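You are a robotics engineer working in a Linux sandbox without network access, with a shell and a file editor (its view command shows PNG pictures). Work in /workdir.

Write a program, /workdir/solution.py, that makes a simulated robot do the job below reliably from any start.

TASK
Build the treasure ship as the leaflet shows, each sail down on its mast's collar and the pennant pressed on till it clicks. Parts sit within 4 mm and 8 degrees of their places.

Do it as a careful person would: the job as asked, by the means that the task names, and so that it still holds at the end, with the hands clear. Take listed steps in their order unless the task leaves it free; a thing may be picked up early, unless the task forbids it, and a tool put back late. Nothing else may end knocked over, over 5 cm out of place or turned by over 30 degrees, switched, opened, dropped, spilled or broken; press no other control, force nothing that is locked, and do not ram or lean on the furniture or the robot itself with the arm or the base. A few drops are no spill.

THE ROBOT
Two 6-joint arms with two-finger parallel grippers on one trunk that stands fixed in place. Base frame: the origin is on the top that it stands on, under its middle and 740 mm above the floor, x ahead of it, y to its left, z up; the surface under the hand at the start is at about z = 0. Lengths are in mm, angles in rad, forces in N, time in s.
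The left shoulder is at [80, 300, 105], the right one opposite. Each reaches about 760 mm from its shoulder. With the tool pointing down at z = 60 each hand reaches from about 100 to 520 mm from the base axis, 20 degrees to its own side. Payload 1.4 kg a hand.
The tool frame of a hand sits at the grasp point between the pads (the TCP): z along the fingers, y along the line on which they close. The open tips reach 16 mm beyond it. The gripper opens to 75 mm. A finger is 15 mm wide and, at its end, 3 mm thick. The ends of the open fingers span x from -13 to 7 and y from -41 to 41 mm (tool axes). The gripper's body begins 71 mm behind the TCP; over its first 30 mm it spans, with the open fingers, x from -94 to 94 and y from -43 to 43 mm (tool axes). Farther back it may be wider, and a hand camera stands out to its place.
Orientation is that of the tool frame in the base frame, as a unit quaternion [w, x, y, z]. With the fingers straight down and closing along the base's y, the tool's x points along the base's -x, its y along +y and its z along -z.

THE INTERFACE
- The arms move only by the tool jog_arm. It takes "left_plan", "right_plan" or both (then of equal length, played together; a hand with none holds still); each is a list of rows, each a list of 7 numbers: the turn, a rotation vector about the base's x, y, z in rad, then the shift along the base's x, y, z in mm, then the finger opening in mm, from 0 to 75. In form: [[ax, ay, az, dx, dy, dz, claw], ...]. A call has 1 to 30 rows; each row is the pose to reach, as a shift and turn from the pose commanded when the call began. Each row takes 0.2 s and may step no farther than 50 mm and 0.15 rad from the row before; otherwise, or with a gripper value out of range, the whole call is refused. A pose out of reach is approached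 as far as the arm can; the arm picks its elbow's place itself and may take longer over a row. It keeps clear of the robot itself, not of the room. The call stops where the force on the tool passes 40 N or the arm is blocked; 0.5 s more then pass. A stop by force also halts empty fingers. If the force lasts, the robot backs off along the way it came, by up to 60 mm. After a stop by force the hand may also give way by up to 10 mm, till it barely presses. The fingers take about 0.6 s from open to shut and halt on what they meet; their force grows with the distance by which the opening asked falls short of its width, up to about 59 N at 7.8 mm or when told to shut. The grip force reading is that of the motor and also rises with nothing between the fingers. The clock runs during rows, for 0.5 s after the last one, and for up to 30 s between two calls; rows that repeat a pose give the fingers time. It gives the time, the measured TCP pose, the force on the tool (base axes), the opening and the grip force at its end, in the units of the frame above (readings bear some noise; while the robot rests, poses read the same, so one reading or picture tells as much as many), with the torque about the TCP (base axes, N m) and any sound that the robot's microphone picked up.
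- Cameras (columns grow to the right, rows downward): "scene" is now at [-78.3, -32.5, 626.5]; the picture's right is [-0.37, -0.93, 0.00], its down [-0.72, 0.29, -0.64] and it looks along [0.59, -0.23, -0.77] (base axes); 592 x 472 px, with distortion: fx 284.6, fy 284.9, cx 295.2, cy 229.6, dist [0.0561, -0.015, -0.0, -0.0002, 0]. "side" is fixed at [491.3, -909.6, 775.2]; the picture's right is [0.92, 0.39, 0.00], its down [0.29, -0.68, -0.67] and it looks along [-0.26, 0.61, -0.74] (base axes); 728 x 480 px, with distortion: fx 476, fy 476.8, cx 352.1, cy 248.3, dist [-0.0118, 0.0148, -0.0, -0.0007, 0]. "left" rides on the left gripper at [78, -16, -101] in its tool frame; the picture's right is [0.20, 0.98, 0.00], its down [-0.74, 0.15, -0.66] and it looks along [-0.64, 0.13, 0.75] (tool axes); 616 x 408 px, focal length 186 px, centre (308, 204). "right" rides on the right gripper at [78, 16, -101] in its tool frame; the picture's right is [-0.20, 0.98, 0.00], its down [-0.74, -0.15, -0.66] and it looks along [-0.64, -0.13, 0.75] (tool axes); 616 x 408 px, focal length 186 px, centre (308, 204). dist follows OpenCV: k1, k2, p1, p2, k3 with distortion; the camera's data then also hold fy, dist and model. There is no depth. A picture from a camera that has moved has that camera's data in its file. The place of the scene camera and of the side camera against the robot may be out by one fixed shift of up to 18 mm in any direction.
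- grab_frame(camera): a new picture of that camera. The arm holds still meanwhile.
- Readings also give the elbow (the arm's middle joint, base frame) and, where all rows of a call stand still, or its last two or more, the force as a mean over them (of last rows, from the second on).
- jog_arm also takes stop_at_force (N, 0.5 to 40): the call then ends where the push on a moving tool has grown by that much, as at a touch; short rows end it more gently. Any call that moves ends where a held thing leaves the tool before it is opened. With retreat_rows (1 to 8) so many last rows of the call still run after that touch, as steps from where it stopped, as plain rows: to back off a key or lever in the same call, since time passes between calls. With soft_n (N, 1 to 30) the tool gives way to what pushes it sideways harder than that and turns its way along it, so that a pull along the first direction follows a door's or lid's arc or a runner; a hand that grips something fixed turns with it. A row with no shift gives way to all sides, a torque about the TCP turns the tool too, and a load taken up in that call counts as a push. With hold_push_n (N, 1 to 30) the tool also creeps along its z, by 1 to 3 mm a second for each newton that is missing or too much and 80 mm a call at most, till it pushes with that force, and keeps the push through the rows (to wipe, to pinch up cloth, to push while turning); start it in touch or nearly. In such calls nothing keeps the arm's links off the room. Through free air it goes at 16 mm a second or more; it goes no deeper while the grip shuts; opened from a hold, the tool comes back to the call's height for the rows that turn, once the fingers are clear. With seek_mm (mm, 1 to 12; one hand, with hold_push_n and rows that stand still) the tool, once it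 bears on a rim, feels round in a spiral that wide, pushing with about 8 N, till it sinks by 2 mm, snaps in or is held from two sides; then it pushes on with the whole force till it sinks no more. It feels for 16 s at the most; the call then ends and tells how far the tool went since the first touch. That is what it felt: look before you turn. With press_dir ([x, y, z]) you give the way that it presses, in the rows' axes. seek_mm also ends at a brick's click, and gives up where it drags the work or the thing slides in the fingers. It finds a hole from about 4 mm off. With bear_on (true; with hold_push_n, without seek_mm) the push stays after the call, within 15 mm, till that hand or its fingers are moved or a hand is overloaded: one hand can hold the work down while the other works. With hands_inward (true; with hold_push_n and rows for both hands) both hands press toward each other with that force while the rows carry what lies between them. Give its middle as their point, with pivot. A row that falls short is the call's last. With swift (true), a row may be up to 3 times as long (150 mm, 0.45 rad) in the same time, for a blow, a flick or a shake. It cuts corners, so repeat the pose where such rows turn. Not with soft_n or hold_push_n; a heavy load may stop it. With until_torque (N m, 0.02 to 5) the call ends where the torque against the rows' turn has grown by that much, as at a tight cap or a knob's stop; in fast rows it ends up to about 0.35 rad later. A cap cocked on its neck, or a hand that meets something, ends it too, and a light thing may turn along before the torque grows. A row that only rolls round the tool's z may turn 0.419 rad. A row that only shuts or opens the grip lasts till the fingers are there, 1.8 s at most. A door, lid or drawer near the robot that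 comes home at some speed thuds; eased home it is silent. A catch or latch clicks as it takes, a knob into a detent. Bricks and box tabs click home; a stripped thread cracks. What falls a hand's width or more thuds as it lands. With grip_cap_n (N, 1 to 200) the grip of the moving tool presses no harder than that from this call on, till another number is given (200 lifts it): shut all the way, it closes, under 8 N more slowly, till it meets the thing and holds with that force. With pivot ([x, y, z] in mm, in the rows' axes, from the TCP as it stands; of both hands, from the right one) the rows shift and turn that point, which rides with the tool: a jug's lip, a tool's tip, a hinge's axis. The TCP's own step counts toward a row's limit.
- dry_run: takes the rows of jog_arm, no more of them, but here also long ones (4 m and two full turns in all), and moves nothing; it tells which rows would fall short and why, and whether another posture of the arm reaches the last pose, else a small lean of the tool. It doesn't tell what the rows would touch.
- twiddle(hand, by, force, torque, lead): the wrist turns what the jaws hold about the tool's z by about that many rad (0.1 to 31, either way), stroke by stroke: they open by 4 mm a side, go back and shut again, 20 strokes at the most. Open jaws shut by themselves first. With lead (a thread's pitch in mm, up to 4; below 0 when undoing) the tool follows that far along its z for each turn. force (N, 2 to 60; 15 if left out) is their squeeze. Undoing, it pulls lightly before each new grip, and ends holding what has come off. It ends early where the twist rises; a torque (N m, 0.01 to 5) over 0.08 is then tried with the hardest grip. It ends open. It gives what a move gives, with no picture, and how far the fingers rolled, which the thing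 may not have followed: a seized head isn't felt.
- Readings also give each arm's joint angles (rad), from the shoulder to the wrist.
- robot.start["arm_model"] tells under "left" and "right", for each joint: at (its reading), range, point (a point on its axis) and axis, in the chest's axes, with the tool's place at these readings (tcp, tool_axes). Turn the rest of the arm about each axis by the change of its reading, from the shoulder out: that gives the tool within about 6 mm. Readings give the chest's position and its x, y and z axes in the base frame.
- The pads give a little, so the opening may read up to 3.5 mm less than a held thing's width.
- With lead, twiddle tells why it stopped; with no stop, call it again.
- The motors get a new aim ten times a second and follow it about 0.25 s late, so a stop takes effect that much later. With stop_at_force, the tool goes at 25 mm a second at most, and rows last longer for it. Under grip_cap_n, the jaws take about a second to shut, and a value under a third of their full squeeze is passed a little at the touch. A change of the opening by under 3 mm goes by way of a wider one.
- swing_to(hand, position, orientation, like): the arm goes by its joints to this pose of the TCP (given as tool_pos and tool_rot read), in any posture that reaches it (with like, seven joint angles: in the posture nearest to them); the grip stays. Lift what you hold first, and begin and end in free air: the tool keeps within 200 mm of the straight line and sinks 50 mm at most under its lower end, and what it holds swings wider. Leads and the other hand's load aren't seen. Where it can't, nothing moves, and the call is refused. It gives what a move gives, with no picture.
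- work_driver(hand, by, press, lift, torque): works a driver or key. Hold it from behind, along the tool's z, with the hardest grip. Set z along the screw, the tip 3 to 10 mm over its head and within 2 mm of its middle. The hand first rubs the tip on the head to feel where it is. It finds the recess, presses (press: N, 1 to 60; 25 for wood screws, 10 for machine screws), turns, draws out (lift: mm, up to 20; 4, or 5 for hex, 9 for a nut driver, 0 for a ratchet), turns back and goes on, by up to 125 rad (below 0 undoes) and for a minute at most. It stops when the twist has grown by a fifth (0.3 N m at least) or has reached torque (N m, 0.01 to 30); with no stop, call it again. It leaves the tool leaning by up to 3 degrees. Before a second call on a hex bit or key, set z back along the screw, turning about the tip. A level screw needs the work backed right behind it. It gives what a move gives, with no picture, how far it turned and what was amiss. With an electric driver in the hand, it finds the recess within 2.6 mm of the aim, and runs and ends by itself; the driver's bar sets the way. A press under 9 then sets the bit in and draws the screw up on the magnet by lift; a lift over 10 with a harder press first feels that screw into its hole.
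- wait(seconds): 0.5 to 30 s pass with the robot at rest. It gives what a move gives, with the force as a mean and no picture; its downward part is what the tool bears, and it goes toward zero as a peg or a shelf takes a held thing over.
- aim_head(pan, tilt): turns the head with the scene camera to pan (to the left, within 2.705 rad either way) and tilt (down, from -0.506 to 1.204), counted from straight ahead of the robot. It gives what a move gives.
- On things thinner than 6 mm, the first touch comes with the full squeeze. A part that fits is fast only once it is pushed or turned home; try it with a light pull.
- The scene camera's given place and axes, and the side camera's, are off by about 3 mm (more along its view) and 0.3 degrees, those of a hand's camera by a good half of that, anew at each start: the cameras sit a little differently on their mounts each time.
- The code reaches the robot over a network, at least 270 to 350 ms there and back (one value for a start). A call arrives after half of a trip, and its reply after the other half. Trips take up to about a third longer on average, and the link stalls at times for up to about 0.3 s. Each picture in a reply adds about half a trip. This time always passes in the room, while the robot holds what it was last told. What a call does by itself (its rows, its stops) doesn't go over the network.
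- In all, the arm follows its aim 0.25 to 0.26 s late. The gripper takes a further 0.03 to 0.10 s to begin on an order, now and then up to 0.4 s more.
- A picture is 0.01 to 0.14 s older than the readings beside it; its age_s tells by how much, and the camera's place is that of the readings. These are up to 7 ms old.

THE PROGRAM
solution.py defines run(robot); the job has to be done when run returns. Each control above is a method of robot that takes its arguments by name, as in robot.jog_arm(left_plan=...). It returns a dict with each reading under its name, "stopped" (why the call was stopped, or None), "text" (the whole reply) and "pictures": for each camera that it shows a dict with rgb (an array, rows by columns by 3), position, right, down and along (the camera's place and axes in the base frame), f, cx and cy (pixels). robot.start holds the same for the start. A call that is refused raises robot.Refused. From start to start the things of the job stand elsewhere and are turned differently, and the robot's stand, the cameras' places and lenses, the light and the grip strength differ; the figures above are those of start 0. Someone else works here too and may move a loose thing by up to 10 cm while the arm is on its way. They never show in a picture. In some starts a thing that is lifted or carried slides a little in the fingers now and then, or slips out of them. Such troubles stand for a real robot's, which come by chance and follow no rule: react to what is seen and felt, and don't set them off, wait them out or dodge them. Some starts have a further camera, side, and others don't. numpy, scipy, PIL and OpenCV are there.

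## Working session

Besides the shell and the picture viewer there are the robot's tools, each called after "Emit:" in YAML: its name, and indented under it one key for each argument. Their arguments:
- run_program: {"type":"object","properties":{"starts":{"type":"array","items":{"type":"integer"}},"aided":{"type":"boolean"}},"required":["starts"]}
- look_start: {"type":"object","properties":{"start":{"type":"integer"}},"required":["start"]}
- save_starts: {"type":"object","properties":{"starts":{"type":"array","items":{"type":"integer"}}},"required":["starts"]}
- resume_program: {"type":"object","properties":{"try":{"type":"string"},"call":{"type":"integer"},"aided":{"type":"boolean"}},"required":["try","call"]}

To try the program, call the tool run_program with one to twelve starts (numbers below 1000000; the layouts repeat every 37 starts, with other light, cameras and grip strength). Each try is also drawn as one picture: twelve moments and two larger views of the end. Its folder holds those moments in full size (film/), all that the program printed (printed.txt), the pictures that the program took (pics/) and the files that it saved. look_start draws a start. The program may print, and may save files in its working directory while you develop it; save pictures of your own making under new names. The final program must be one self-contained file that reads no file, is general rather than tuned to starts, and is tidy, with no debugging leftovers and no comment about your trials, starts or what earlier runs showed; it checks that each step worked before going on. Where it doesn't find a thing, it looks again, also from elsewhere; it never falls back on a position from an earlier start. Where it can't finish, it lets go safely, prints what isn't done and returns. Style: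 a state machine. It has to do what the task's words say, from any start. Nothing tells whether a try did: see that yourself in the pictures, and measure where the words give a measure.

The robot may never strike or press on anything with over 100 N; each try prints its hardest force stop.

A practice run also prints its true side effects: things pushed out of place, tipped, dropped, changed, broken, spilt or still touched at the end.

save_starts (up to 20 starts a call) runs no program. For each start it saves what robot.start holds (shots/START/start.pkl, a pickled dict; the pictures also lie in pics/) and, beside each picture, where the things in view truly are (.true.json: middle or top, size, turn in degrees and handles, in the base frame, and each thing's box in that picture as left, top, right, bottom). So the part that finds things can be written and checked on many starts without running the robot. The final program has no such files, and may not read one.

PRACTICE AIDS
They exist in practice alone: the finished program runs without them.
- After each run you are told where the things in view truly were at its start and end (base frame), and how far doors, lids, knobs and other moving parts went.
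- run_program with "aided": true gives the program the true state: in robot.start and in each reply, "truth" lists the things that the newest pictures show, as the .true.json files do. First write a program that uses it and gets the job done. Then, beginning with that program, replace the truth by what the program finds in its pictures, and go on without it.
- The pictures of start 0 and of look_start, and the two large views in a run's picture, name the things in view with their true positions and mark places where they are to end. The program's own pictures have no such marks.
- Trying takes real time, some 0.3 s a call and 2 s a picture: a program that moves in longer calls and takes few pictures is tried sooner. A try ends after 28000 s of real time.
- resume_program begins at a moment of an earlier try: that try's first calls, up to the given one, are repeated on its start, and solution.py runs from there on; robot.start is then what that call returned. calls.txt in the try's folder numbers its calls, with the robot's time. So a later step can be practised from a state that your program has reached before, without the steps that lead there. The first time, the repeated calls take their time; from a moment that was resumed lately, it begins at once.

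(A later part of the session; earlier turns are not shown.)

```bash
cd /workdir; cat src/10_geometry.py src/20_arm.py src/40_shapes.py src/42_space.py
```

```text
import contextlib
import copy
import functools
import itertools
import math
from collections import Counter, namedtuple

import cv2
import numpy as np
from scipy.spatial import ConvexHull
from scipy.spatial.transform import Rotation

# --------------------------------------------------------------------------
# Geometry. Poses are 4 x 4 matrices in mm; most helpers also take stacks.
# --------------------------------------------------------------------------

DEG = math.pi / 180
X, Y, Z = np.eye(3)


def shift(*offset):
    offset = np.asarray(offset[0] if len(offset) == 1 else offset, float)
    pose = np.tile(np.eye(4), offset.shape[:-1] + (1, 1))
    pose[..., :3, 3] = offset
    return pose


def turn(axis, angle):
    """A rotation about the coordinate axis with this index."""
    angle = np.asarray(angle, float)
    pose = np.tile(np.eye(4), angle.shape + (1, 1))
    i, j = (axis + 1) % 3, (axis + 2) % 3
    pose[..., i, i] = pose[..., j, j] = np.cos(angle)
    pose[..., j, i] = np.sin(angle)
    pose[..., i, j] = -pose[..., j, i]
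    return pose


def make_pose(position, rotation):
    pose = shift(position)
    pose[..., :3, :3] = rotation
    return pose


def inverse(pose):
    back = np.swapaxes(pose[..., :3, :3], -1, -2)
    return make_pose(-(back @ pose[..., :3, 3:])[..., 0], back)


def apply(pose, points):
    points = np.asarray(points, float)
    if points.ndim == 1:
        return pose[..., :3, :3] @ points + pose[..., :3, 3]
    return points @ np.swapaxes(pose[..., :3, :3], -1, -2) + pose[..., None, :3, 3]


def rotation(vector):
    return cv2.Rodrigues(np.asarray(vector, float))[0]


def rotation_vector(matrix):
    return Rotation.from_matrix(matrix[..., :3, :3]).as_rotvec()


def nudged(pose, step):
    """The pose shifted by step[:3] and turned about its origin by step[3:], in base axes."""
    return make_pose(pose[:3, 3] + step[:3], rotation(step[3:]) @ pose[:3, :3])


def difference(pose, origin):
    """The step that takes origin to pose."""
    return np.r_[pose[:3, 3] - origin[:3, 3], rotation_vector(pose[:3, :3] @ origin[:3, :3].T)]


def norm(vector):
    return np.linalg.norm(vector, axis=-1)


def unit(vector):
    return vector / np.maximum(norm(vector), 1e-9)[..., None]


def wrap(angle):
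    return (angle + math.pi) % (2 * math.pi) - math.pi


def heading(pose):
    return np.arctan2(pose[..., 1, 0], pose[..., 0, 0])


def lean(pose):
    return np.arccos(np.clip(pose[..., 2, 2], -1, 1))


def cross_matrix(vector):
    return np.cross(np.eye(3), np.asarray(vector)[..., None, :])
# --------------------------------------------------------------------------
# The arm: kinematics and shape. Joint angles are counted as on the right arm.
# --------------------------------------------------------------------------

SIDES = {"left": 1, "right": -1}
JOINT_LOW = np.array([-2.58, -1.535, 0.55, -1.535, -1.535, -2.059])
JOINT_HIGH = np.array([2.58, 2.059, 3.05, 1.535, 1.535, 2.059])
JOINT_AXES = ((2, 1), (1, 1), (1, 1), (1, 1), (2, -1), (0, 1))
SHOULDER, UPPER_ARM, FOREARM, WRIST = (20, 0, 105), 264.0, (245, 0, 60), 74.0
STRETCHED = math.atan2(FOREARM[2], FOREARM[0])
TOOL = shift(166.1, 0, -44.0) @ turn(1, math.pi / 2)
LINKS = (shift(*SHOULDER), shift(0, 0, UPPER_ARM) @ turn(1, -math.pi / 2), shift(*FOREARM),
         shift(WRIST, 0, 0), np.eye(4), TOOL)
WIDE_OPEN = 75.0


def arm_base(side):
    return np.array([60.0, 300.0 * SIDES[side], 0.0])


def link_frames(side, joints):
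    """The frame behind each joint, and last the tool's."""
    joints = np.asarray(joints, float)
    pose, frames = shift(arm_base(side)), []
    for i, (axis, sign) in enumerate(JOINT_AXES):
        frames.append(pose @ turn(axis, sign * joints[..., i]))
        pose = frames[-1] @ LINKS[i]
    return frames + [pose]


def forward(side, joints):
    return link_frames(side, joints)[-1]


def jacobian(side, joints):
    frames = link_frames(side, joints)
    axes = np.array([sign * frame[:3, axis] for frame, (axis, sign) in zip(frames, JOINT_AXES)])
    levers = frames[-1][:3, 3] - np.array([frame[:3, 3] for frame in frames[:6]])
    return np.vstack([np.cross(axes, levers).T, axes.T])


def solve_joints(side, pose):
    """The joint angles for tool poses; for one that is too far away, those of the stretched arm."""
    wrist = pose @ inverse(TOOL)
    offset = wrist[..., :3, 3] - arm_base(side)
    swing = np.arctan2(offset[..., 1], offset[..., 0])
    axes = turn(2, -swing) @ wrist
    pitch = np.arctan2(-axes[..., 2, 0], axes[..., 0, 0])
    pitch = wrap(pitch - math.pi / 2) + math.pi / 2
    sway = -np.arcsin(np.clip(axes[..., 1, 0], -1, 1))
    rest = turn(2, sway) @ turn(1, -pitch) @ axes
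    roll = np.arctan2(rest[..., 2, 1], rest[..., 1, 1])
    out = norm(offset[..., :2]) - SHOULDER[0] - WRIST * np.cos(pitch)
    up = offset[..., 2] - SHOULDER[2] + WRIST * np.sin(pitch)
    fore = norm(FOREARM)
    cosine = (out ** 2 + up ** 2 - UPPER_ARM ** 2 - fore ** 2) / (2 * UPPER_ARM * fore)
    bend = np.arccos(np.clip(cosine, -1, 1))
    lift = np.arctan2(out, up) - np.arctan2(fore * np.sin(bend), UPPER_ARM + fore * np.cos(bend))
    elbow = bend + STRETCHED
    return np.stack([swing, lift, elbow, pitch + math.pi / 2 - lift - elbow, sway, roll], -1)


def joint_room(joints):
    """The least room to a joint limit; below 0, one is passed."""
    return np.minimum(joints - JOINT_LOW, JOINT_HIGH - joints).min(-1)


def tool_pose(position, azimuth, pitch):
    """The tool pointing down, raised by pitch toward the azimuth."""
    return shift(position) @ turn(2, azimuth) @ turn(1, math.pi - np.asarray(pitch))


def camera_mount(side):
    s = SIDES[side]
    along = unit(np.array([-0.6433, 0.1328 * s, 0.7540]))
    right = unit(np.cross(along, Z))
    return make_pose([77.65, -16.0 * s, -101.15], np.array([right, np.cross(along, right), along]).T)


# A finger's sections, from its root to its tip: z, the x of its slanted edge, the y of its inner and outer face.
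FINGER = np.array([(-53, -66.3, 3.5, 24.2), (-11.5, -28.6, 0.8, 7.4), (15, -6, 0.1, 2.7)])
FINGER_EDGE = 6.2


def finger_section(z):
    return np.interp(z, FINGER[:, 0], FINGER[:, 1]), np.interp(z, FINGER[:, 0], FINGER[:, 3])


def finger_balls():
    """One finger as balls (x, z, radius) that touch the plane of its pad."""
    for z in (14.4, 9.5, 3, -5, -15, -27, -41, -55):
        edge, thickness = finger_section(z)
        for x in np.linspace(edge + thickness / 2, FINGER_EDGE - thickness / 2, 3 if z > 5 else 4):
            yield x, z, thickness / 2


FINGER_BALLS = np.array(list(finger_balls()) + [(-80, -57, 12)])
PALM_BALLS = np.array([(x, y, -76, 17) for x in (-80, -56, -31, -6) for y in (-30, 0, 30)]
                      + [(-44, 0, z, 32) for z in (-110, -140, -170)] + [(-82, 0, -98, 16)])


def hand_balls(side, opening):
    """Balls (x, y, z, radius) in the tool frame that cover the gripper and its camera."""
    x, z, r = FINGER_BALLS.T
    s = SIDES[side]
    fingers = [np.c_[x, sign * (opening / 2 + r), z, r] for sign in (1, -1)]
    stalk = [(x, -s * (x + 44) * 0.14, -120, 8) for x in (0, 15, 30, 45, 60)]
    camera = [(86 + 2 * k * s, -18 * s + 10 * k, -112, 18) for k in (-1, 1)]
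    return np.vstack(fingers + [PALM_BALLS, stalk, camera])


LINK_BALLS = {1: np.array([(0, 0, z, r) for z, r in ((70, 36), (125, 36), (180, 42), (230, 52), (264, 55))]),
              2: np.array([(x, 0, 60, r) for x, r in ((30, 52), (85, 36), (135, 34), (185, 34), (245, 44))]),
              3: np.array([(25, 0, 45, 38), (74, 0, 62, 40)])}


def carried(pose, balls):
    points = apply(pose, balls[:, :3])
    return np.concatenate([points, np.broadcast_to(balls[:, 3:], points.shape[:-1] + (1,))], -1)


def link_balls(frames):
    return np.concatenate([carried(frames[i], balls) for i, balls in LINK_BALLS.items()], -2)
# --------------------------------------------------------------------------
# Shapes: convex solids and painted lines, sampled along their edges.
# --------------------------------------------------------------------------

PAINTS = {"any": (90, 90, 90), "deck": (150, 126, 85), "red": (95, 30, 25), "wood": (78, 55, 35), "brown": (56, 37, 22),
          "yellow": (140, 117, 33), "green": (38, 85, 62), "blue": (21, 41, 80), "white": (130, 128, 106),
          "canvas": (96, 85, 64), "dark": (37, 27, 20), "felt": (40, 52, 76)}
PAINT = {name: i for i, name in enumerate(PAINTS)}
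OUTLINE, CREASE, BORDER, DARK_INSIDE, DARK_LINE = range(5)
Solid = namedtuple("Solid", "rings paints bevel")  # A convex stack of rings; a paint for each band and for the top.
Mark = namedtuple("Mark", "points normals kind paint")


def rectangle(length, width, x=0.0, y=0.0):
    return np.array([(1, -1), (1, 1), (-1, 1), (-1, -1)]) * (length / 2, width / 2) + (x, y)


def circle(diameter, x=0.0, y=0.0, corners=20):
    angles = np.arange(corners) * 2 * math.pi / corners
    return np.c_[np.cos(angles), np.sin(angles)] * diameter / 2 + (x, y)


def level(outline, z):
    return np.insert(np.asarray(outline, float), 2, z, axis=1)


def upright(outline, y):
    return np.insert(np.asarray(outline, float), 1, y, axis=1)


def stack(rings, paints, bevel=0.0):
    paints = [paints] * len(rings) if isinstance(paints, str) else paints
    return Solid(np.array([level(outline, z) for outline, z in rings]), paints, bevel)


def prism(outline, low, high, paint, bevel=0.0):
    return stack([(outline, low), (outline, high)], paint, bevel)


def plate(outline, front, back, paint, bevel=0.0):
    return Solid(np.array([upright(outline, front), upright(outline, back)]), [paint] * 2, bevel)


def loop(points, normals, kind, paint):
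    """A closed painted line; a dark patch lies to its left as seen against the normal."""
    normals = np.broadcast_to(normals, points.shape)
    return Mark(np.vstack([points, points[:1]]), np.vstack([normals, normals[:1]]), kind, paint)


def faces_of(solid):
    """Corners, outward normal and paint of each side, band by band, then of the bottom and of the top."""
    rings, middle = solid.rings, solid.rings.mean((0, 1))
    sides = [(np.array([low[i - 1], low[i], high[i], high[i - 1]]), paint)
             for low, high, paint in zip(rings, rings[1:], solid.paints) for i in range(len(low))]
    faces = []
    for corners, paint in sides + [(rings[0], solid.paints[0]), (rings[-1], solid.paints[-1])]:
        normal = unit(np.cross(corners, np.roll(corners, -1, 0)).sum(0))
        faces.append((corners, normal * np.sign(normal @ (corners.mean(0) - middle)), PAINT[paint]))
    return faces


def along(a, b, pitch):
    """Points spread over a segment, its direction, and the length that each point stands for."""
    length = norm(b - a)
    count = max(1, int(length / pitch + 0.437))
    return a + (b - a) * (np.arange(count)[:, None] + 0.5) / count, unit(b - a), length / count


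class Shape:
    def __init__(self, solids, marks=(), pitch=1.5):
        self.solids = solids
        self.faces = [faces_of(solid) for solid in solids]
        planes = [np.array([np.r_[n, (c @ n).max()] for c, n, _ in faces]) for faces in self.faces]
        self.planes, self.starts = np.vstack(planes), np.cumsum([0] + [len(p) for p in planes[:-1]])
        self.corners = np.vstack([solid.rings.reshape(-1, 3) for solid in solids])
        self.boxes = np.array([(solid.rings.min((0, 1)), solid.rings.max((0, 1))) for solid in solids])
        self.low, self.high = self.corners.min(0), self.corners.max(0)
        self.middle, self.radius = (self.low + self.high) / 2, norm(self.high - self.low) / 2
        rows = [row for i in range(len(solids)) for row in self.solid_edges(i, pitch)]
        for mark in marks:
            for i in range(len(mark.points) - 1):
                points, direction, length = along(mark.points[i], mark.points[i + 1], pitch)
                normal = unit(np.broadcast_to(mark.normals, mark.points.shape)[i:i + 2].sum(0))
                rows += [(p, direction, (normal, normal), (PAINT[mark.paint],) * 2, mark.kind, 0.0, length) for p in points]
        (self.points, self.directions, self.normals, self.paints, self.kinds, self.bevels,
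         self.lengths) = (np.array(column) for column in zip(*rows))
        self.importance = np.ones(len(rows))
        self.skin, self.skin_normals, self.skin_paints = self.surface()

    def inside(self, points):
        """For each point and solid, whether it lies within."""
        return np.maximum.reduceat(points @ self.planes[:, :3].T - self.planes[:, 3], self.starts, axis=1) < 0

    def distance(self, points):
        """How far points are from the shape at least."""
        by_faces = np.maximum.reduceat(points @ self.planes[:, :3].T - self.planes[:, 3], self.starts, axis=1)
        beyond = np.maximum(self.boxes[:, 0] - points[:, None], points[:, None] - self.boxes[:, 1])
        return np.where(by_faces > 0, np.maximum(by_faces, norm(np.maximum(beyond, 0))), by_faces).min(1)

    def solid_edges(self, index, pitch):
        solid, faces = self.solids[index], self.faces[index]
        rings, (layers, count, _) = solid.rings, solid.rings.shape
        foreign = np.array([other.paints[-1] != solid.paints[0] for other in self.solids])
        edges = []
        for r, i in itertools.product(range(layers), range(count)):
            side = r * count + i
            edges.append((rings[r, i - 1], rings[r, i], (side - count if r else -2, side if r < layers - 1 else -1)))
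            if r < layers - 1:
                edges.append((rings[r, i], rings[r + 1, i], (side, r * count + (i + 1) % count)))
        for a, b, pair in edges:
            points, direction, length = along(a, b, pitch)
            normals, paints = [faces[k][1] for k in pair], [faces[k][2] for k in pair]
            kind = BORDER if paints[0] != paints[1] else CREASE if normals[0] @ normals[1] < 0.72 else OUTLINE
            covers = [self.inside(points + 0.3 * unit(faces[k][0].mean(0) - points) + 0.1 * faces[k][1]) for k in pair]
            for point, *cover in zip(points, *covers):
                bare = [k for k in (0, 1) if not cover[k].any()]
                if len(bare) == 2:
                    yield point, direction, normals, paints, kind, solid.bevel, length
                elif bare and (cover[1 - bare[0]] & foreign)[:index].any():
                    yield point, direction, [normals[bare[0]]] * 2, [paints[bare[0]]] * 2, BORDER, 0.0, length

    def surface(self, count=260):
        """Points spread over the outside, with their normals and paints."""
        triangles = [(c[[0, i, i + 1]], n, p) for faces in self.faces for c, n, p in faces for i in range(1, len(c) - 1)]
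        corners, normals, paints = (np.array(column) for column in zip(*triangles))
        area = norm(np.cross(corners[:, 1] - corners[:, 0], corners[:, 2] - corners[:, 0]))
        chance = np.random.default_rng(0)
        pick = chance.choice(len(area), count, p=area / area.sum())
        points = (chance.dirichlet((1, 1, 1), count)[..., None] * corners[pick]).sum(1)
        bare = ~self.inside(points + 0.2 * normals[pick]).any(1)
        return points[bare], normals[pick][bare], paints[pick][bare]

    def hides(self, points, eye, grown):
        """Whether the shape, grown by so many mm, stands between the eye and each point."""
        normals = self.planes[:, :3]
        height = points @ normals.T - self.planes[:, 3] - grown
        climb = (eye - points) @ normals.T
        crossing = -height / np.where(np.abs(climb) < 1e-9, 1e-9, climb)
        enter = np.maximum.reduceat(np.where(climb < -1e-9, crossing, 0.0), self.starts, axis=1)
        leave = np.minimum.reduceat(np.where(climb < -1e-9, 1.0, crossing), self.starts, axis=1)
        return (enter < leave).any(1)

    def edges_seen_from(self, eye):
        """Index, place, kind, paint and the way to that paint, for the edge points that an eye sees."""
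        sight = unit(eye - self.points)
        facing = (self.normals * sight[:, None]).sum(-1)
        outline = (facing[:, 0] > 0) != (facing[:, 1] > 0)
        index = np.flatnonzero(outline | ((facing.min(1) > 0.12) & (self.kinds != OUTLINE)))
        index = index[~self.hides(self.points[index] + sight[index], eye, -0.15)]
        sight, outline, normals, direction = sight[index], outline[index], self.normals[index], self.directions[index]
        rows, front = np.arange(len(index)), facing[index].argmax(1)
        ridge, across = normals.sum(1), unit(np.cross(direction, sight))
        outward = np.where(outline[:, None], ridge, normals[rows, 1 - front] - normals[rows, front])
        across *= np.where((across * outward).sum(1) < -1e-9, -1, 1)[:, None]
        core = self.points[index] - self.bevels[index, None] * ridge / (1.001 + normals.prod(1).sum(1))[:, None]
        points = core + self.bevels[index, None] * np.where(outline[:, None], across, unit(ridge))
        kinds = np.where(outline, OUTLINE, self.kinds[index])
        return index, points, kinds, self.paints[index, front], np.where((kinds == DARK_INSIDE)[:, None], across, -across)
# --------------------------------------------------------------------------
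# Free space and paths through it.
# --------------------------------------------------------------------------

HEAD_BALLS = np.array([(8, 0, 0, 56)] + [(10 - 0.22 * z, 0, z, 30) for z in range(50, 560, 45)] + [(-110, 0, 610, 70)])
FOOT_BALLS = np.array([(0, 0, 15, 40), (0, 0, 55, 44), (6, 12, 105, 50)])
SHOULDER_BALL = np.array([SHOULDER + (48,)], float)
FIXED_BALLS = np.vstack([HEAD_BALLS] + [carried(shift(arm_base(side)), FOOT_BALLS * (1, s, 1, 1)) for side, s in SIDES.items()])
JOINT_WEIGHTS = np.array([400.0, 400, 350, 240, 170, 110])
NO_BALLS = np.zeros((0, 4))


def block(length, width, height, pose):
    """A plain obstacle."""
    return Shape([prism(rectangle(length, width), 0, height, "any")], pitch=1000), pose


def ball_gaps(balls, others):
    """For each ball, its gap to the nearest of the others."""
    a, b = balls[..., :3], others[..., :3]
    squared = (a * a).sum(-1)[..., None] + (b * b).sum(-1)[..., None, :] - 2 * a @ np.swapaxes(b, -1, -2)
    return (np.sqrt(np.maximum(squared, 0)) - others[..., None, :, 3]).min(-1) - balls[..., 3]


def shape_gaps(balls, obstacles):
    """For each ball, its gap to the table and to obstacles, each a shape and its pose; 45 mm at most."""
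    centres, radii = balls[..., :3].reshape(-1, 3), balls[..., 3].ravel()
    gaps = np.minimum(centres[:, 2] - radii, 45.0)
    for shape, pose in obstacles:
        corners, near = apply(pose, shape.corners), np.arange(len(gaps))
        for axis in (2, 1, 0):
            place, reach = centres[near, axis], radii[near] + gaps[near]
            near = near[(place - reach < corners[:, axis].max()) & (place + reach > corners[:, axis].min())]
        if len(near):
            gaps[near] = np.minimum(gaps[near], shape.distance(apply(inverse(pose), centres[near])) - radii[near])
    return gaps.reshape(balls.shape[:-1])


class Space:
    """What one arm, with its gripper and what that holds, has to keep clear of."""

    def __init__(self, arm, hand, obstacles, other_arm=NO_BALLS):
        self.arm, self.side, self.hand, self.obstacles = arm, arm.side, hand, obstacles
        self.others = np.vstack([FIXED_BALLS, other_arm])
        own_foot = norm(self.others[:, :2] - arm_base(arm.side)[:2]) < 25
        self.beyond_foot = self.others[~own_foot]

    def gaps(self, joints):
        """The gap of each ball of the hand, then of the links."""
        frames = link_frames(self.side, joints)
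        hand, links = carried(frames[-1], self.hand), link_balls(frames)
        upper_arm = np.concatenate([carried(frames[0], SHOULDER_BALL), links[..., :len(LINK_BALLS[1]), :]], -2)
        to_robot = np.minimum(ball_gaps(hand, self.others) - 5, ball_gaps(hand, upper_arm))
        return np.concatenate([np.minimum(shape_gaps(hand, self.obstacles), to_robot),
                               np.minimum(shape_gaps(links, self.obstacles), ball_gaps(links, self.beyond_foot)) - 5], -1)

    def gap(self, joints):
        return self.gaps(joints).min(-1)

    def path(self, start, goal, margin=28.0):
        """Joint waypoints from start to goal, or None. The margin tapers toward tight ends."""
        ends = np.array([start, goal])
        end_gaps, end_places = self.gap(ends), forward(self.side, ends)[:, :3, 3]

        def free(a, b):
            line = np.linspace(a, b, int(norm((b - a) * JOINT_WEIGHTS) / 16) + 2)
            for joints in (line[::5], line):
                away = norm(forward(self.side, joints)[:, None, :3, 3] - end_places)
                if (self.gap(joints) < np.minimum(margin, (end_gaps - 3 + 0.15 * away).min(1))).any():
                    return False
            return True

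        if free(start, goal):
            return [start, goal]
        trees = ([[start]], [[goal]])
        chance = np.random.default_rng(0)
        for attempt in range(250):
            via = self.stopover(start, goal, chance, min(1.0, (attempt + 3) / 40))
            if via is None:
                continue
            joined = []
            for tree in trees:
                for branch in sorted(tree, key=lambda b: norm((b[-1] - via) * JOINT_WEIGHTS))[:2]:
                    if free(branch[-1], via):
                        tree.append(branch + [via])
                        joined.append(branch)
                        break
            if len(joined) == 2:
                rest, route = joined[0][1:] + [via] + joined[1][::-1], [start]
                while rest:
                    far = next((i for i in range(len(rest) - 1, 0, -1) if free(route[-1], rest[i])), 0)
                    route, rest = route + [rest[far]], rest[far + 1:]
                return route
        return None

    def stopover(self, start, goal, chance, spread):
        """A free posture between two others and above them."""
        between = start + np.clip(chance.uniform(-0.4, 1.4), 0, 1) * (goal - start)
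        raised = np.r_[between[0], -0.6, 1.6, 1.0, 0, between[5]]
        via = between + chance.uniform(0, spread) * (raised - between) + chance.normal(0, 0.25 * spread, 6)
        via = np.clip(via, JOINT_LOW + 0.1, JOINT_HIGH - 0.1)
        return via if self.arm.solve(forward(self.side, via))[1] > 0.05 and self.gap(via) > 15 else None
```

```bash
cd /workdir; cat src/45_parts.py src/50_sight.py
```

```text
# --------------------------------------------------------------------------
# The kit. A part's frame lies under the axis along which it goes in, x toward the bow.
# --------------------------------------------------------------------------

DECK, TRAY_FLOOR = 40.0, 8.0
SLOT_X, MIZZEN_X, CABIN_X, CHEST_X, MAIN_X, BARREL_X, FORE_X = -127.85, -105.8, -68.75, -13.8, 20.25, 54.25, 94.25
Pinch = namedtuple("Pinch", "point axis width cost")


class Kind:
    """A sort of thing: its shape, in how many turns about z it looks alike, where it can be pinched,
    and where it is pushed to swing it round a mast."""

    ROUND = 24

    def __init__(self, name, shape, folds=1, pinches=(), vane=None):
        self.name, self.shape, self.folds, self.pinches, self.vane = name, shape, folds, pinches, vane
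        self.symmetries = turn(2, np.arange(folds) * 2 * math.pi / folds)
        cells = np.unique(np.round(np.vstack([shape.corners, shape.skin]) / 14), axis=0, return_index=True)[1]
        self.balls = np.insert(np.vstack([shape.corners, shape.skin])[cells], 3, 6.0, axis=1)

    def rests(self):
        """The poses in which it can lie on the floor at the origin, the upright one first."""
        bodies = [ConvexHull(solid.rings.reshape(-1, 3)) for solid in self.shape.solids]
        centre = np.average([body.points.mean(0) for body in bodies], axis=0, weights=[body.area for body in bodies])
        planes = ConvexHull(self.shape.corners - centre).equations
        downs = [-Z]
        for *down, offset in planes:
            beside = (planes[:, :3] @ down < 0.9999) & (planes[:, :3] @ down > 0)
            slant = np.sqrt(1 - (planes[beside, :3] @ down) ** 2)
            footing = ((planes[beside, :3] @ down * offset - planes[beside, 3]) / slant).min(initial=9)
            if footing > max(0.5, -0.05 * offset) and ((self.symmetries[:, :3, :3] @ down) @ np.transpose(downs)).max() < 0.93:
                downs.append(np.array(down))
        poses = [turn(1, math.acos(-np.clip(d[2], -1, 1))) @ turn(2, -math.atan2(d[1], d[0] + 1e-9)) for d in downs]
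        return [shift(*-apply(pose, self.shape.middle)[:2], -apply(pose, self.shape.corners)[:, 2].min()) @ pose for pose in poses]


def hull_kind():
    half = [(-140.4, 26.9), (-105.2, 37.6), (-45.4, 42.6), (44, 41.5), (94.2, 30.4), (129.3, 15.7)]
    outline = np.array([(x, -y) for x, y in half] + half[::-1])
    body = stack([(outline * (0.88, 0.8), 0), (outline, 15.3), (outline, 29.3), (outline, DECK)], ["any", "brown", "red", "deck"], 1.0)
    bow = stack([([(110.5, -22.8), (128.6, -17.2), (128.6, 17.2), (110.5, 22.8)], DECK), (rectangle(7.9, 27.8, 137.2), 58.2)], "red")
    pins = [prism(circle(5.9, CABIN_X, y, 12), DECK, DECK + 7.4, "wood", 0.6) for y in (-14, 14)]
    holes = [rectangle(12, 7.7, SLOT_X), circle(9.7, MIZZEN_X), rectangle(30, 42.1, CHEST_X), circle(11.5, MAIN_X),
             circle(22.4, BARREL_X, 20), circle(22.4, BARREL_X, -20), circle(9.7, FORE_X)]
    return Kind("hull", Shape([body, bow] + pins, [loop(level(hole, DECK), Z, DARK_INSIDE, "deck") for hole in holes], 2.0))


def barrel_kind():
    rim = circle(19.8)
    hoops = [loop(level(rim, z), level(unit(rim), 0), DARK_LINE, "wood") for z in (5.6, 11.6, 17.6, 23.6)]
    return Kind("barrel", Shape([prism(rim, 0, 29.5, "wood", 1.5)], hoops), Kind.ROUND,
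                [Pinch((0, 0, 22), Y, 20, 0), Pinch((0, 0, 16), Y, 20, 0)])


def chest_kind():
    arc = [(13.9, 19.4), (12.1, 23.6), (7, 27)]
    lid = plate(arc + [(0, 28.2)] + [(-x, z) for x, z in arc[::-1]], -20, 20, "yellow", 0.8)
    return Kind("chest", Shape([prism(rectangle(27.8, 39.9), 0, 19.4, "brown", 0.3), lid]), 2,
                [Pinch((0, 0, 19), Y, 40, 0), Pinch((0, 0, 16), X, 28, 1.5), Pinch((0, 0, 10), X, 28, 0)]
                + [Pinch((0, y, 13), X, 28, 1.5) for y in (-10, 10)])


def cabin_kind():
    marks = [loop(level(rectangle(27.2, 37), 26.5), Z, BORDER, "white")]
    for quarter in range(4):
        wall, (half, places) = turn(2, quarter * math.pi / 2), ((26.1, (-9, 9)), (21, (-13, 0, 13)))[quarter % 2]
        marks += [loop(apply(wall, upright(rectangle(8.8, 7.9, x, 13.8), -half)), apply(wall, -Y), DARK_INSIDE, "white") for x in places]
    return Kind("cabin", Shape([prism(rectangle(42, 52.2), 0, 26.5, "white", 0.35)], marks), 2,
                [Pinch((0, 0, 16), X, 42, 0), Pinch((0, 0, 16), Y, 52, 0.2)])


def roof_kind():
    eave = rectangle(47.9, 55.9)
    solids = [prism(rectangle(25, 35), 0, 7.7, "green", 0.8), stack([(eave, 7.7), (eave, 13.7), (rectangle(3, 28.3), 26)], "green", 0.7)]
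    return Kind("roof", Shape(solids), 2, [Pinch((0, 0, 11), X, 48, 0), Pinch((0, 0, 11), Y, 56, 0.3)])


def rudder_kind():
    pieces = [rectangle(30.7, 21.7, -7.35, 44.75), rectangle(9.4, 17.7, 0, 25.05),
              [(-35, 0), (-15.2, 0), (-15.2, 38.2), (-22.7, 38.2), (-35, 28.3)]]
    pinches = [Pinch((x, 0, z), Y, 6, cost) for x, z, cost in ((-6, 46, 0), (-16, 46, 0.3), (1, 49, 0.4), (-26, 24, 1), (-25, 9, 1))]
    return Kind("rudder", Shape([plate(piece, -3, 3, "blue", 0.85) for piece in pieces]), 1,
                pinches + [Pinch((-7.35, 0, 47), X, 30.7, 1), Pinch((-25.1, 0, 8), X, 19.8, 2)])


def mast_kind(name, diameter, collar, length):
    shaft, tip = circle(diameter - 0.2), circle(diameter - 3.3)
    solids = [stack([(tip, 0), (shaft, 3.5), (shaft, length - 3.8), (tip, length - 0.3)], "wood", 0.3),
              prism(circle(diameter + 6.5), collar - 4, collar - 0.1, "dark", 0.6)]
    shape, heights = Shape(solids), [collar - 25] + list(np.linspace(collar + 20, length - 8, 4))
    shape.importance[np.abs(shape.points[:, 2:] - (1, collar - 2, length - 1)).min(1) < 3] = 3
    return Kind(name, shape, Kind.ROUND, [Pinch((0, 0, z), Y, diameter, abs(z - collar - 20) / 60) for z in heights])


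def sail_kind(name, paint, mast, fore, aft, height):
    outline = np.array([(fore / aft, 0), (fore / aft, 0.8), (-0.45, 1), (-0.85, 0.8), (-1, 0.42), (-0.94, 0)]) * (aft, height)
    ring, back, upper = mast + 8, mast / 2 + 6.45, 0.62 * height
    solids, marks = [plate(outline, back - 2.85, back, paint, 0.4)], []
    for z in (0, upper):
        solids.append(prism(circle(ring), z, z + 9.8, "wood", 0.3))
        marks.append(loop(level(circle(mast + 0.7), z + 9.8), Z, BORDER, "any"))
    for i, (length, rise) in enumerate(((0.91, 0.055), (0.94, 0.117), (0.91, 0.187), (0.84, 0.264), (0.63, 0.349))):
        seam = np.array([(0, 0), (-length * (fore + aft), length * rise * height)]) + (fore - 1, (0.131 + 0.137 * i) * height)
        marks += [Mark(upright(seam, back - 2.85), -Y, DARK_LINE, paint), Mark(upright(seam, back), Y, DARK_LINE, paint)]
    pinches = [Pinch((-u * aft, back - 1.45, v * height), Y, 3, 0) for u, v in ((0.5, 0.82), (0.72, 0.68), (0.78, 0.42), (0.5, 0.55))]
    pinches += [Pinch((0, (back - ring / 2) / 2, upper + 5), Y, back + ring / 2, 0.5), Pinch((0, 0, upper + 5), X, ring, 2.5)]
    if fore + aft < WIDE_OPEN - 10:
        pinches.append(Pinch(((fore - aft) / 2, back - 1.45, 0.42 * height), X, fore + aft, 4))
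    return Kind(name, Shape(solids, marks), 1, pinches, np.array([-0.68 * aft, back - 1.45, 0.68 * height]))


def pennant_kind():
    cap = stack([(circle(15.9), 0), (circle(15.9), 21.9), (circle(10), 26.1)], "yellow", 0.55)
    flag = plate([(-7, 9.2), (-7, 23.8), (-34, 17.1)], -1, 1, "yellow")
    pinches = [Pinch((0, 0, 15), turn(2, a * DEG)[:3, 1], 16, abs(a) / 90) for a in range(-45, 46, 15)]
    pinches += [Pinch((0, 0, 4), X, 16, 2), Pinch((-13, 0, 17), X, 42, 4)]
    return Kind("pennant", Shape([cap, flag], pitch=1.0), 1, pinches, np.array([-23.0, 0, 17]))


def tray_kind(name, fittings):
    rims = [prism(rectangle(250, 5, 0, y), 0, 13.6, "deck") for y in (-127.5, 127.5)]
    rims += [prism(rectangle(5, 259.8, x), 0.1, 13.5, "deck") for x in (-122.4, 122.4)]
    fittings = [prism(outline, TRAY_FLOOR, top, "wood", 0.5) for outline, top in fittings]
    return Kind(name, Shape([prism(rectangle(249, 259), 0.5, TRAY_FLOOR, "felt")] + rims + fittings, pitch=3.0), 1 if fittings else 4)


def leaflet_kind():
    board = stack([(rectangle(421, 4, 0, -95), 6), (rectangle(421, 4, 0, 54), 265)], "white")
    return Kind("leaflet", Shape([board], pitch=5.0))


@functools.lru_cache(maxsize=None)
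def gripper_shape(opening):
    """The gripper as its camera sees it; only the outlines of the fingers count as edges."""
    solids = [prism(rectangle(106, 110, -42), -90, -48, "any"), prism(rectangle(66, 66, -44), -200, -90, "any")]
    for sign in (1, -1):
        rings = [(np.array([(x, inner), (FINGER_EDGE, inner), (FINGER_EDGE, outer), (x, outer)]) * (1, sign) + (0, sign * opening / 2), z)
                 for z, x, inner, outer in FINGER]
        solids += [stack(rings[:2], "any"), stack(rings[1:], "any")]
    shape = Shape(solids, pitch=2.5)
    shape.lengths *= (shape.points[:, 2] > -38) & ((np.abs(shape.directions[:, 2]) > 0.1) | (shape.points[:, 2] > 14))
    shape.kinds[:] = OUTLINE
    return shape


HULL, BARREL, CHEST, CABIN, ROOF = hull_kind(), barrel_kind(), chest_kind(), cabin_kind(), roof_kind()
RUDDER, PENNANT, LEAFLET = rudder_kind(), pennant_kind(), leaflet_kind()
SHORT_MAST, TALL_MAST = mast_kind("short mast", 8, 66, 146), mast_kind("tall mast", 10, 84, 200)
SMALL_SAIL = sail_kind("small sail", "canvas", 8, 12.9, 45.8, 74)
LARGE_SAIL = sail_kind("large sail", "red", 10, 17.9, 72.1, 100)
PEGS, RACK_HOLES = ((-10, 5), (-40, -75), (75, -75)), ((-70, 85), (0, 85), (70, 85))
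RIGGING_TRAY = tray_kind("rigging tray", [(rectangle(180, 30, 0, 85), 25.8)] + [(circle(7, x, y, 10), 23) for x, y in PEGS])
CARGO_TRAY = tray_kind("cargo tray", [(rectangle(50, 22, -65, 70), 23.5)])
BARE_TRAY = tray_kind("tray", [])
MASTS, SAILS = (SHORT_MAST, TALL_MAST), (SMALL_SAIL, LARGE_SAIL)

# A step of the leaflet: the part, the step whose part bears it (None: the hull), its seat on that, the height
# over the seat from which it goes straight down, and the heights at which it enters a hole or goes over a mast.
Step = namedtuple("Step", "name kind bearer seat clear entries")
STEPS = (Step("port barrel", BARREL, None, (BARREL_X, 20, DECK - 10), 10, (10,)),
         Step("starboard barrel", BARREL, None, (BARREL_X, -20, DECK - 10), 10, (10,)),
         Step("chest", CHEST, None, (CHEST_X, 0, DECK - 10), 10, (10,)),
         Step("cabin", CABIN, None, (CABIN_X, 0, DECK), 8, (7.5,)),
         Step("roof", ROOF, "cabin", (0, 0, 20.5), 8, (7,)),
         Step("rudder", RUDDER, None, (SLOT_X, 0, DECK - 34), 34, (18,)),
         Step("aft mast", SHORT_MAST, None, (MIZZEN_X, 0, DECK - 24), 24, (24,)),
         Step("tall mast", TALL_MAST, None, (MAIN_X, 0, DECK - 24), 24, (24,)),
         Step("fore mast", SHORT_MAST, None, (FORE_X, 0, DECK - 24), 24, (24,)),
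         Step("aft sail", SMALL_SAIL, "aft mast", (0, 0, 66), 80, (80, 34)),
         Step("fore sail", SMALL_SAIL, "fore mast", (0, 0, 66), 80, (80, 34)),
         Step("large sail", LARGE_SAIL, "tall mast", (0, 0, 84), 116, (116, 54)),
         Step("pennant", PENNANT, "tall mast", (0, 0, 189.5), 10.5, (10.5,)))
STANDS = [Step(kind.name, kind, None, (x, y, TRAY_FLOOR), depth, (depth,))
          for kinds, places, depth in ((SAILS, PEGS, 15), (MASTS, RACK_HOLES, 18)) for kind in kinds for x, y in places]
# --------------------------------------------------------------------------
# Sight: fitting the edges of shapes to pictures.
# --------------------------------------------------------------------------

EDGE_WEIGHTS = np.array([1.0, 0.3, 0.8, 1.2, 0.6])
SWELL = 0.35
Sighting = namedtuple("Sighting", "pose covariance quality count")


def spread(across, up, tilt, spin):
    """The covariance of a pose from its deviations in mm and degrees."""
    return np.diag(np.array([across, across, up, tilt * DEG, tilt * DEG, spin * DEG]) ** 2)


def hue_of(rgb):
    """Two log ratios of the colour channels, which shading leaves alone."""
    logs = np.log(np.asarray(rgb, np.float32) + 8)
    return np.stack([logs[..., 0] - logs[..., 1], logs[..., 1] - logs[..., 2]], -1)


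PAINT_HUES = hue_of(list(PAINTS.values()))


def likeness(rgb, paints):
    """How well colours agree with paints, from 0 to 1."""
    seen, pure = hue_of(rgb), PAINT_HUES[paints]
    faded = pure * np.clip((seen * pure).sum(-1) / ((pure * pure).sum(-1) + 1e-6), 0.6, 1.2)[..., None]
    off = (seen - faded) / ((0.11, 0.15) + 0.12 * norm(pure)[..., None])
    return np.where(paints == PAINT["any"], 1.0, np.exp(-0.5 * (off ** 2).sum(-1)))


class View:
    """A picture without distortion, and the pose of the camera that took it."""

    def __init__(self, picture):
        self.pose = make_pose(picture["position"], np.transpose([picture[axis] for axis in ("right", "down", "along")]))
        self.focal, self.centre = picture["f"], np.array([picture["cx"], picture["cy"]]) - 0.5
        rgb = np.asarray(picture["rgb"], np.float32)
        self.size = np.array(rgb.shape[1::-1])
        self.clear = np.ones(rgb.shape[:2], np.float32)
        if "dist" in picture:
            ideal = np.array([[self.focal, 0, self.centre[0]], [0, self.focal, self.centre[1]], [0, 0, 1]])
            lens = ideal.copy()
            lens[1, 1] = picture["fy"]
            maps = cv2.initUndistortRectifyMap(lens, np.array(picture["dist"], float), None, ideal, tuple(self.size), cv2.CV_32F)
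            rgb = cv2.remap(rgb, *maps, cv2.INTER_CUBIC, borderMode=cv2.BORDER_REPLICATE).clip(0, 255)
            self.clear = cv2.remap(self.clear, *maps, cv2.INTER_NEAREST)
        self.rgb = cv2.GaussianBlur(rgb, (0, 0), 0.55)

    def halved(self):
        small = copy.copy(self)
        small.rgb, small.clear = cv2.pyrDown(self.rgb), self.clear[::2, ::2].copy()
        small.focal, small.centre, small.size = self.focal / 2, self.centre / 2, (self.size + 1) // 2
        return small

    def project(self, points):
        """Pixels and depths of points in the base frame."""
        local = (points - self.pose[:3, 3]) @ self.pose[:3, :3]
        return local[..., :2] / np.maximum(local[..., 2:], 1.0) * self.focal + self.centre, local[..., 2]

    def blot(self, image, solids, pose):
        """Clear the pixels of an image that solids cover."""
        for solid in solids:
            pixels, depth = self.project(apply(pose, solid.rings.reshape(-1, 3)))
            if (depth > 1).any():
                cv2.fillConvexPoly(image, cv2.convexHull(np.round(pixels).astype(np.int32)), 0)

    def blot_balls(self, balls):
        """Take what these balls cover as hidden."""
        columns, rows = np.meshgrid(np.arange(0, self.size[0], 4), np.arange(0, self.size[1], 4))
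        rays = unit(np.insert((np.stack([columns, rows], -1) - self.centre) / self.focal, 2, 1.0, axis=-1))
        centres = apply(inverse(self.pose), balls[:, :3])
        free = (rays @ centres.T < np.sqrt(np.maximum(norm(centres) ** 2 - balls[:, 3] ** 2, 0))).all(-1)
        self.clear = self.clear * cv2.resize(free.astype(np.float32), tuple(self.size))

    def sample(self, pixels, image=None):
        flat = pixels.reshape(len(pixels), -1, 2).astype(np.float32)
        image = self.rgb if image is None else image
        found = cv2.remap(image, flat, None, cv2.INTER_LINEAR, borderMode=cv2.BORDER_REPLICATE)
        return found.reshape(pixels.shape[:-1] + image.shape[2:])

    def shows(self, points, screens=()):
        """Which points lie in the picture and behind none of the screens, each a shape and its pose."""
        pixels, depth = self.project(points)
        shown = (depth > 25) & (pixels > 3).all(1) & (pixels < self.size - 4).all(1)
        if shown.any():
            shown &= self.sample(pixels, self.clear) > 0.99
            shown[shown] = unscreened(points[shown], self.pose[:3, 3], screens)
        return shown


def unscreened(points, eye, screens):
    free = np.ones(len(points), bool)
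    for shape, pose in screens:
        close = free & (norm(np.cross(unit(points - eye), apply(pose, shape.middle) - eye)) < shape.radius + 2)
        if close.any():
            back = inverse(pose)
            lifted = points[close] + 3 * unit(eye - points[close])
            free[close] = ~shape.hides(apply(back, lifted), apply(back, eye), 0.8)
    return free


class Edges:
    """The edges of a shape at one pose in one view, and the picture's edges that lie near them."""

    STEP, PEAKS, FEWEST = 0.5, 7, 8

    def __init__(self, view, shape, pose, screens):
        self.view = view
        index, points, kinds, paints, inward = shape.edges_seen_from(apply(inverse(pose), view.pose[:3, 3]))
        points = apply(pose, points)
        pixels, depth = view.project(points)
        tangents = (view.project(points + 0.01 * shape.directions[index] @ pose[:3, :3].T)[0] - pixels) * 100
        covered = np.cumsum(norm(tangents) * shape.lengths[index] * view.shows(points, screens))
        keep = np.flatnonzero(np.diff(covered // max(1.7, covered.max(initial=0) / 420), prepend=0))
        self.count, self.index, self.kinds, self.paints = len(keep), index[keep], kinds[keep], paints[keep]
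        self.points, self.pixels, self.tangents = points[keep], pixels[keep], unit(tangents[keep])
        normals = self.tangents[:, ::-1] * (1, -1)
        paint_side = view.project(self.points + 0.1 * inward[keep] @ pose[:3, :3].T)[0] - self.pixels
        self.normals = normals * np.where((normals * paint_side).sum(1) < 0, -1, 1)[:, None]
        slope = np.c_[self.normals * view.focal, -(self.normals * (self.pixels - view.centre)).sum(1)]
        slope = slope / depth[keep, None] @ view.pose[:3, :3].T
        self.jacobian = np.c_[slope, np.cross(self.points - pose[:3, 3], slope), self.kinds == OUTLINE]
        self.weights = EDGE_WEIGHTS[self.kinds] * shape.importance[self.index]
        self.worth = 1 / (1 + self.weights.sum() / 45)
        self.leeway = max(0.8, 0.6 * view.focal / max(60, depth.mean()))

    def search(self, reach):
        """Find the strongest edges of the picture within so many pixels across each edge point."""
        steps = np.arange(-reach - 2, reach + 2.01, self.STEP)
        line = self.pixels[:, None] + steps[:, None] * self.normals[:, None]
        profile = sum(self.view.sample(line + k * self.tangents[:, None]) for k in (-1.0, 0.0, 1.0)) / 3
        grey = profile.mean(-1)
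        change = profile[:, 5:-3] - profile[:, 3:-5]
        rise = change.mean(-1)
        response = np.sqrt(rise ** 2 + 2.5 * change.var(-1))
        response = np.where((self.kinds == DARK_INSIDE)[:, None], rise, response)
        valley = (grey[:, 1:-7] + grey[:, 7:-1]) / 2 - grey[:, 4:-4] - 0.3 * np.abs(grey[:, 1:-7] - grey[:, 7:-1])
        response = np.where((self.kinds == DARK_LINE)[:, None], valley, response)
        before, peak, after = response[:, :-2], response[:, 1:-1], response[:, 2:]
        contrast = np.maximum(peak, 0) / (1.6 + 0.035 * grey[:, 5:-5])
        colour = likeness(profile[:, 8:-2], self.paints[:, None])
        strength = contrast ** 2 / (1 + contrast ** 2) * (0.25 + 0.75 * np.sqrt(colour)) * ((peak > before) & (peak >= after))
        offsets = steps[5:-5] + self.STEP * np.clip((after - before) / np.maximum(4 * peak - 2 * before - 2 * after, 1e-6), -1, 1)
        best = np.argsort(-strength, axis=1)[:, :self.PEAKS]
        self.strengths, self.offsets = np.take_along_axis(strength, best, 1), np.take_along_axis(offsets, best, 1)

    def match(self, moved, blur):
        """For edges moved by so many pixels: their support, where they are drawn to, and how firmly."""
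        pull = self.strengths * np.exp(-0.5 * ((self.offsets - moved[..., None]) / blur) ** 2)
        total = pull.sum(-1) + 1e-9
        return pull.max(-1), (pull * self.offsets).sum(-1) / total, self.weights * total / (total + 0.25)

    def equations(self, step, blur):
        """The normal equations at each of several steps of the pose."""
        _, aim, firmness = self.match(step @ self.jacobian.T, blur)
        weighted = self.jacobian.T * (firmness * self.worth / (0.45 * blur) ** 2)[..., None, :]
        return weighted @ self.jacobian, (weighted @ aim[..., None])[..., 0]

    def support(self, step, blur):
        return self.match(step @ self.jacobian.T, blur)[0] @ self.weights / self.weights.sum()

    def rough_support(self, steps, blur):
        """The support of many steps, read from a table."""
        table = self.match(np.arange(-24, 25)[:, None] * 0.5 * blur, blur)[0]
        rows = np.clip(steps @ self.jacobian.T / (0.5 * blur) + 24.5, 0, 48).astype(int)
        return table[rows, np.arange(self.count)] @ self.weights


def fit_shape(view, shape, pose, covariance, screens=()):
    """Move a shape within its doubt till its edges agree with the picture.

    A seventh unknown is the share of a pixel by which blur swells or shrinks the outline.
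    """
    doubt = np.pad(covariance, (0, 1)) + np.diag([0] * 6 + [SWELL ** 2])
    prior, taken = np.linalg.inv(doubt), np.zeros(7)
    for widest in (30.0, 1.2, 0.5):
        edges = Edges(view, shape, nudged(pose, taken[:6]), screens)
        if edges.count < Edges.FEWEST:
            return Sighting(pose, covariance, 0.0, 0)
        pixels = float(np.clip(np.sqrt(((edges.jacobian @ doubt) * edges.jacobian).sum(1).mean()), 0.5, widest))
        if pixels > 9 and edges.count > 150:
            taken[:6] = difference(fit_shape(view.halved(), shape, pose, covariance, screens).pose, pose)
            continue
        edges.search(math.ceil(2.8 * min(pixels, 12) + 1.5))
        steps, blur = np.zeros((1, 7)), float(np.clip(0.3 * pixels, 1.0, 3.5))
        if widest > 2:
            draws = np.random.default_rng(0).normal(size=(int(60 + 30 * min(pixels, 9) ** 2), 7)) @ np.linalg.cholesky(doubt).T
            steps = np.vstack([steps, draws[np.argsort(-edges.rough_support(draws, blur))[:14]]])
        for blur in np.geomspace(1.3 * blur, 0.7, 9 if widest > 2 else 5):
            matrix, vector = edges.equations(steps, blur)
            steps = np.linalg.solve(matrix + prior, (vector - prior @ taken)[..., None])[..., 0]
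        support = edges.support(steps, edges.leeway)
        best = np.argmax(support - 0.004 * (((steps + taken) @ prior) * (steps + taken)).sum(1))
        taken[:6] = difference(nudged(nudged(pose, taken[:6]), steps[best, :6]), pose)
    return Sighting(nudged(pose, taken[:6]), np.linalg.inv(matrix[best] + prior)[:6, :6], support[best], edges.count)


def paint_agreement(view, shape, pose, screens):
    """How well the picture's colours agree with those of a shape's faces."""
    points = apply(pose, shape.skin)
    facing = (shape.skin_normals @ pose[:3, :3].T * unit(view.pose[:3, 3] - points)).sum(1)
    weights = np.maximum(facing, 0) * view.shows(points, screens)
    return likeness(view.sample(view.project(points)[0]), shape.skin_paints) @ weights / (weights.sum() + 1e-6)
```

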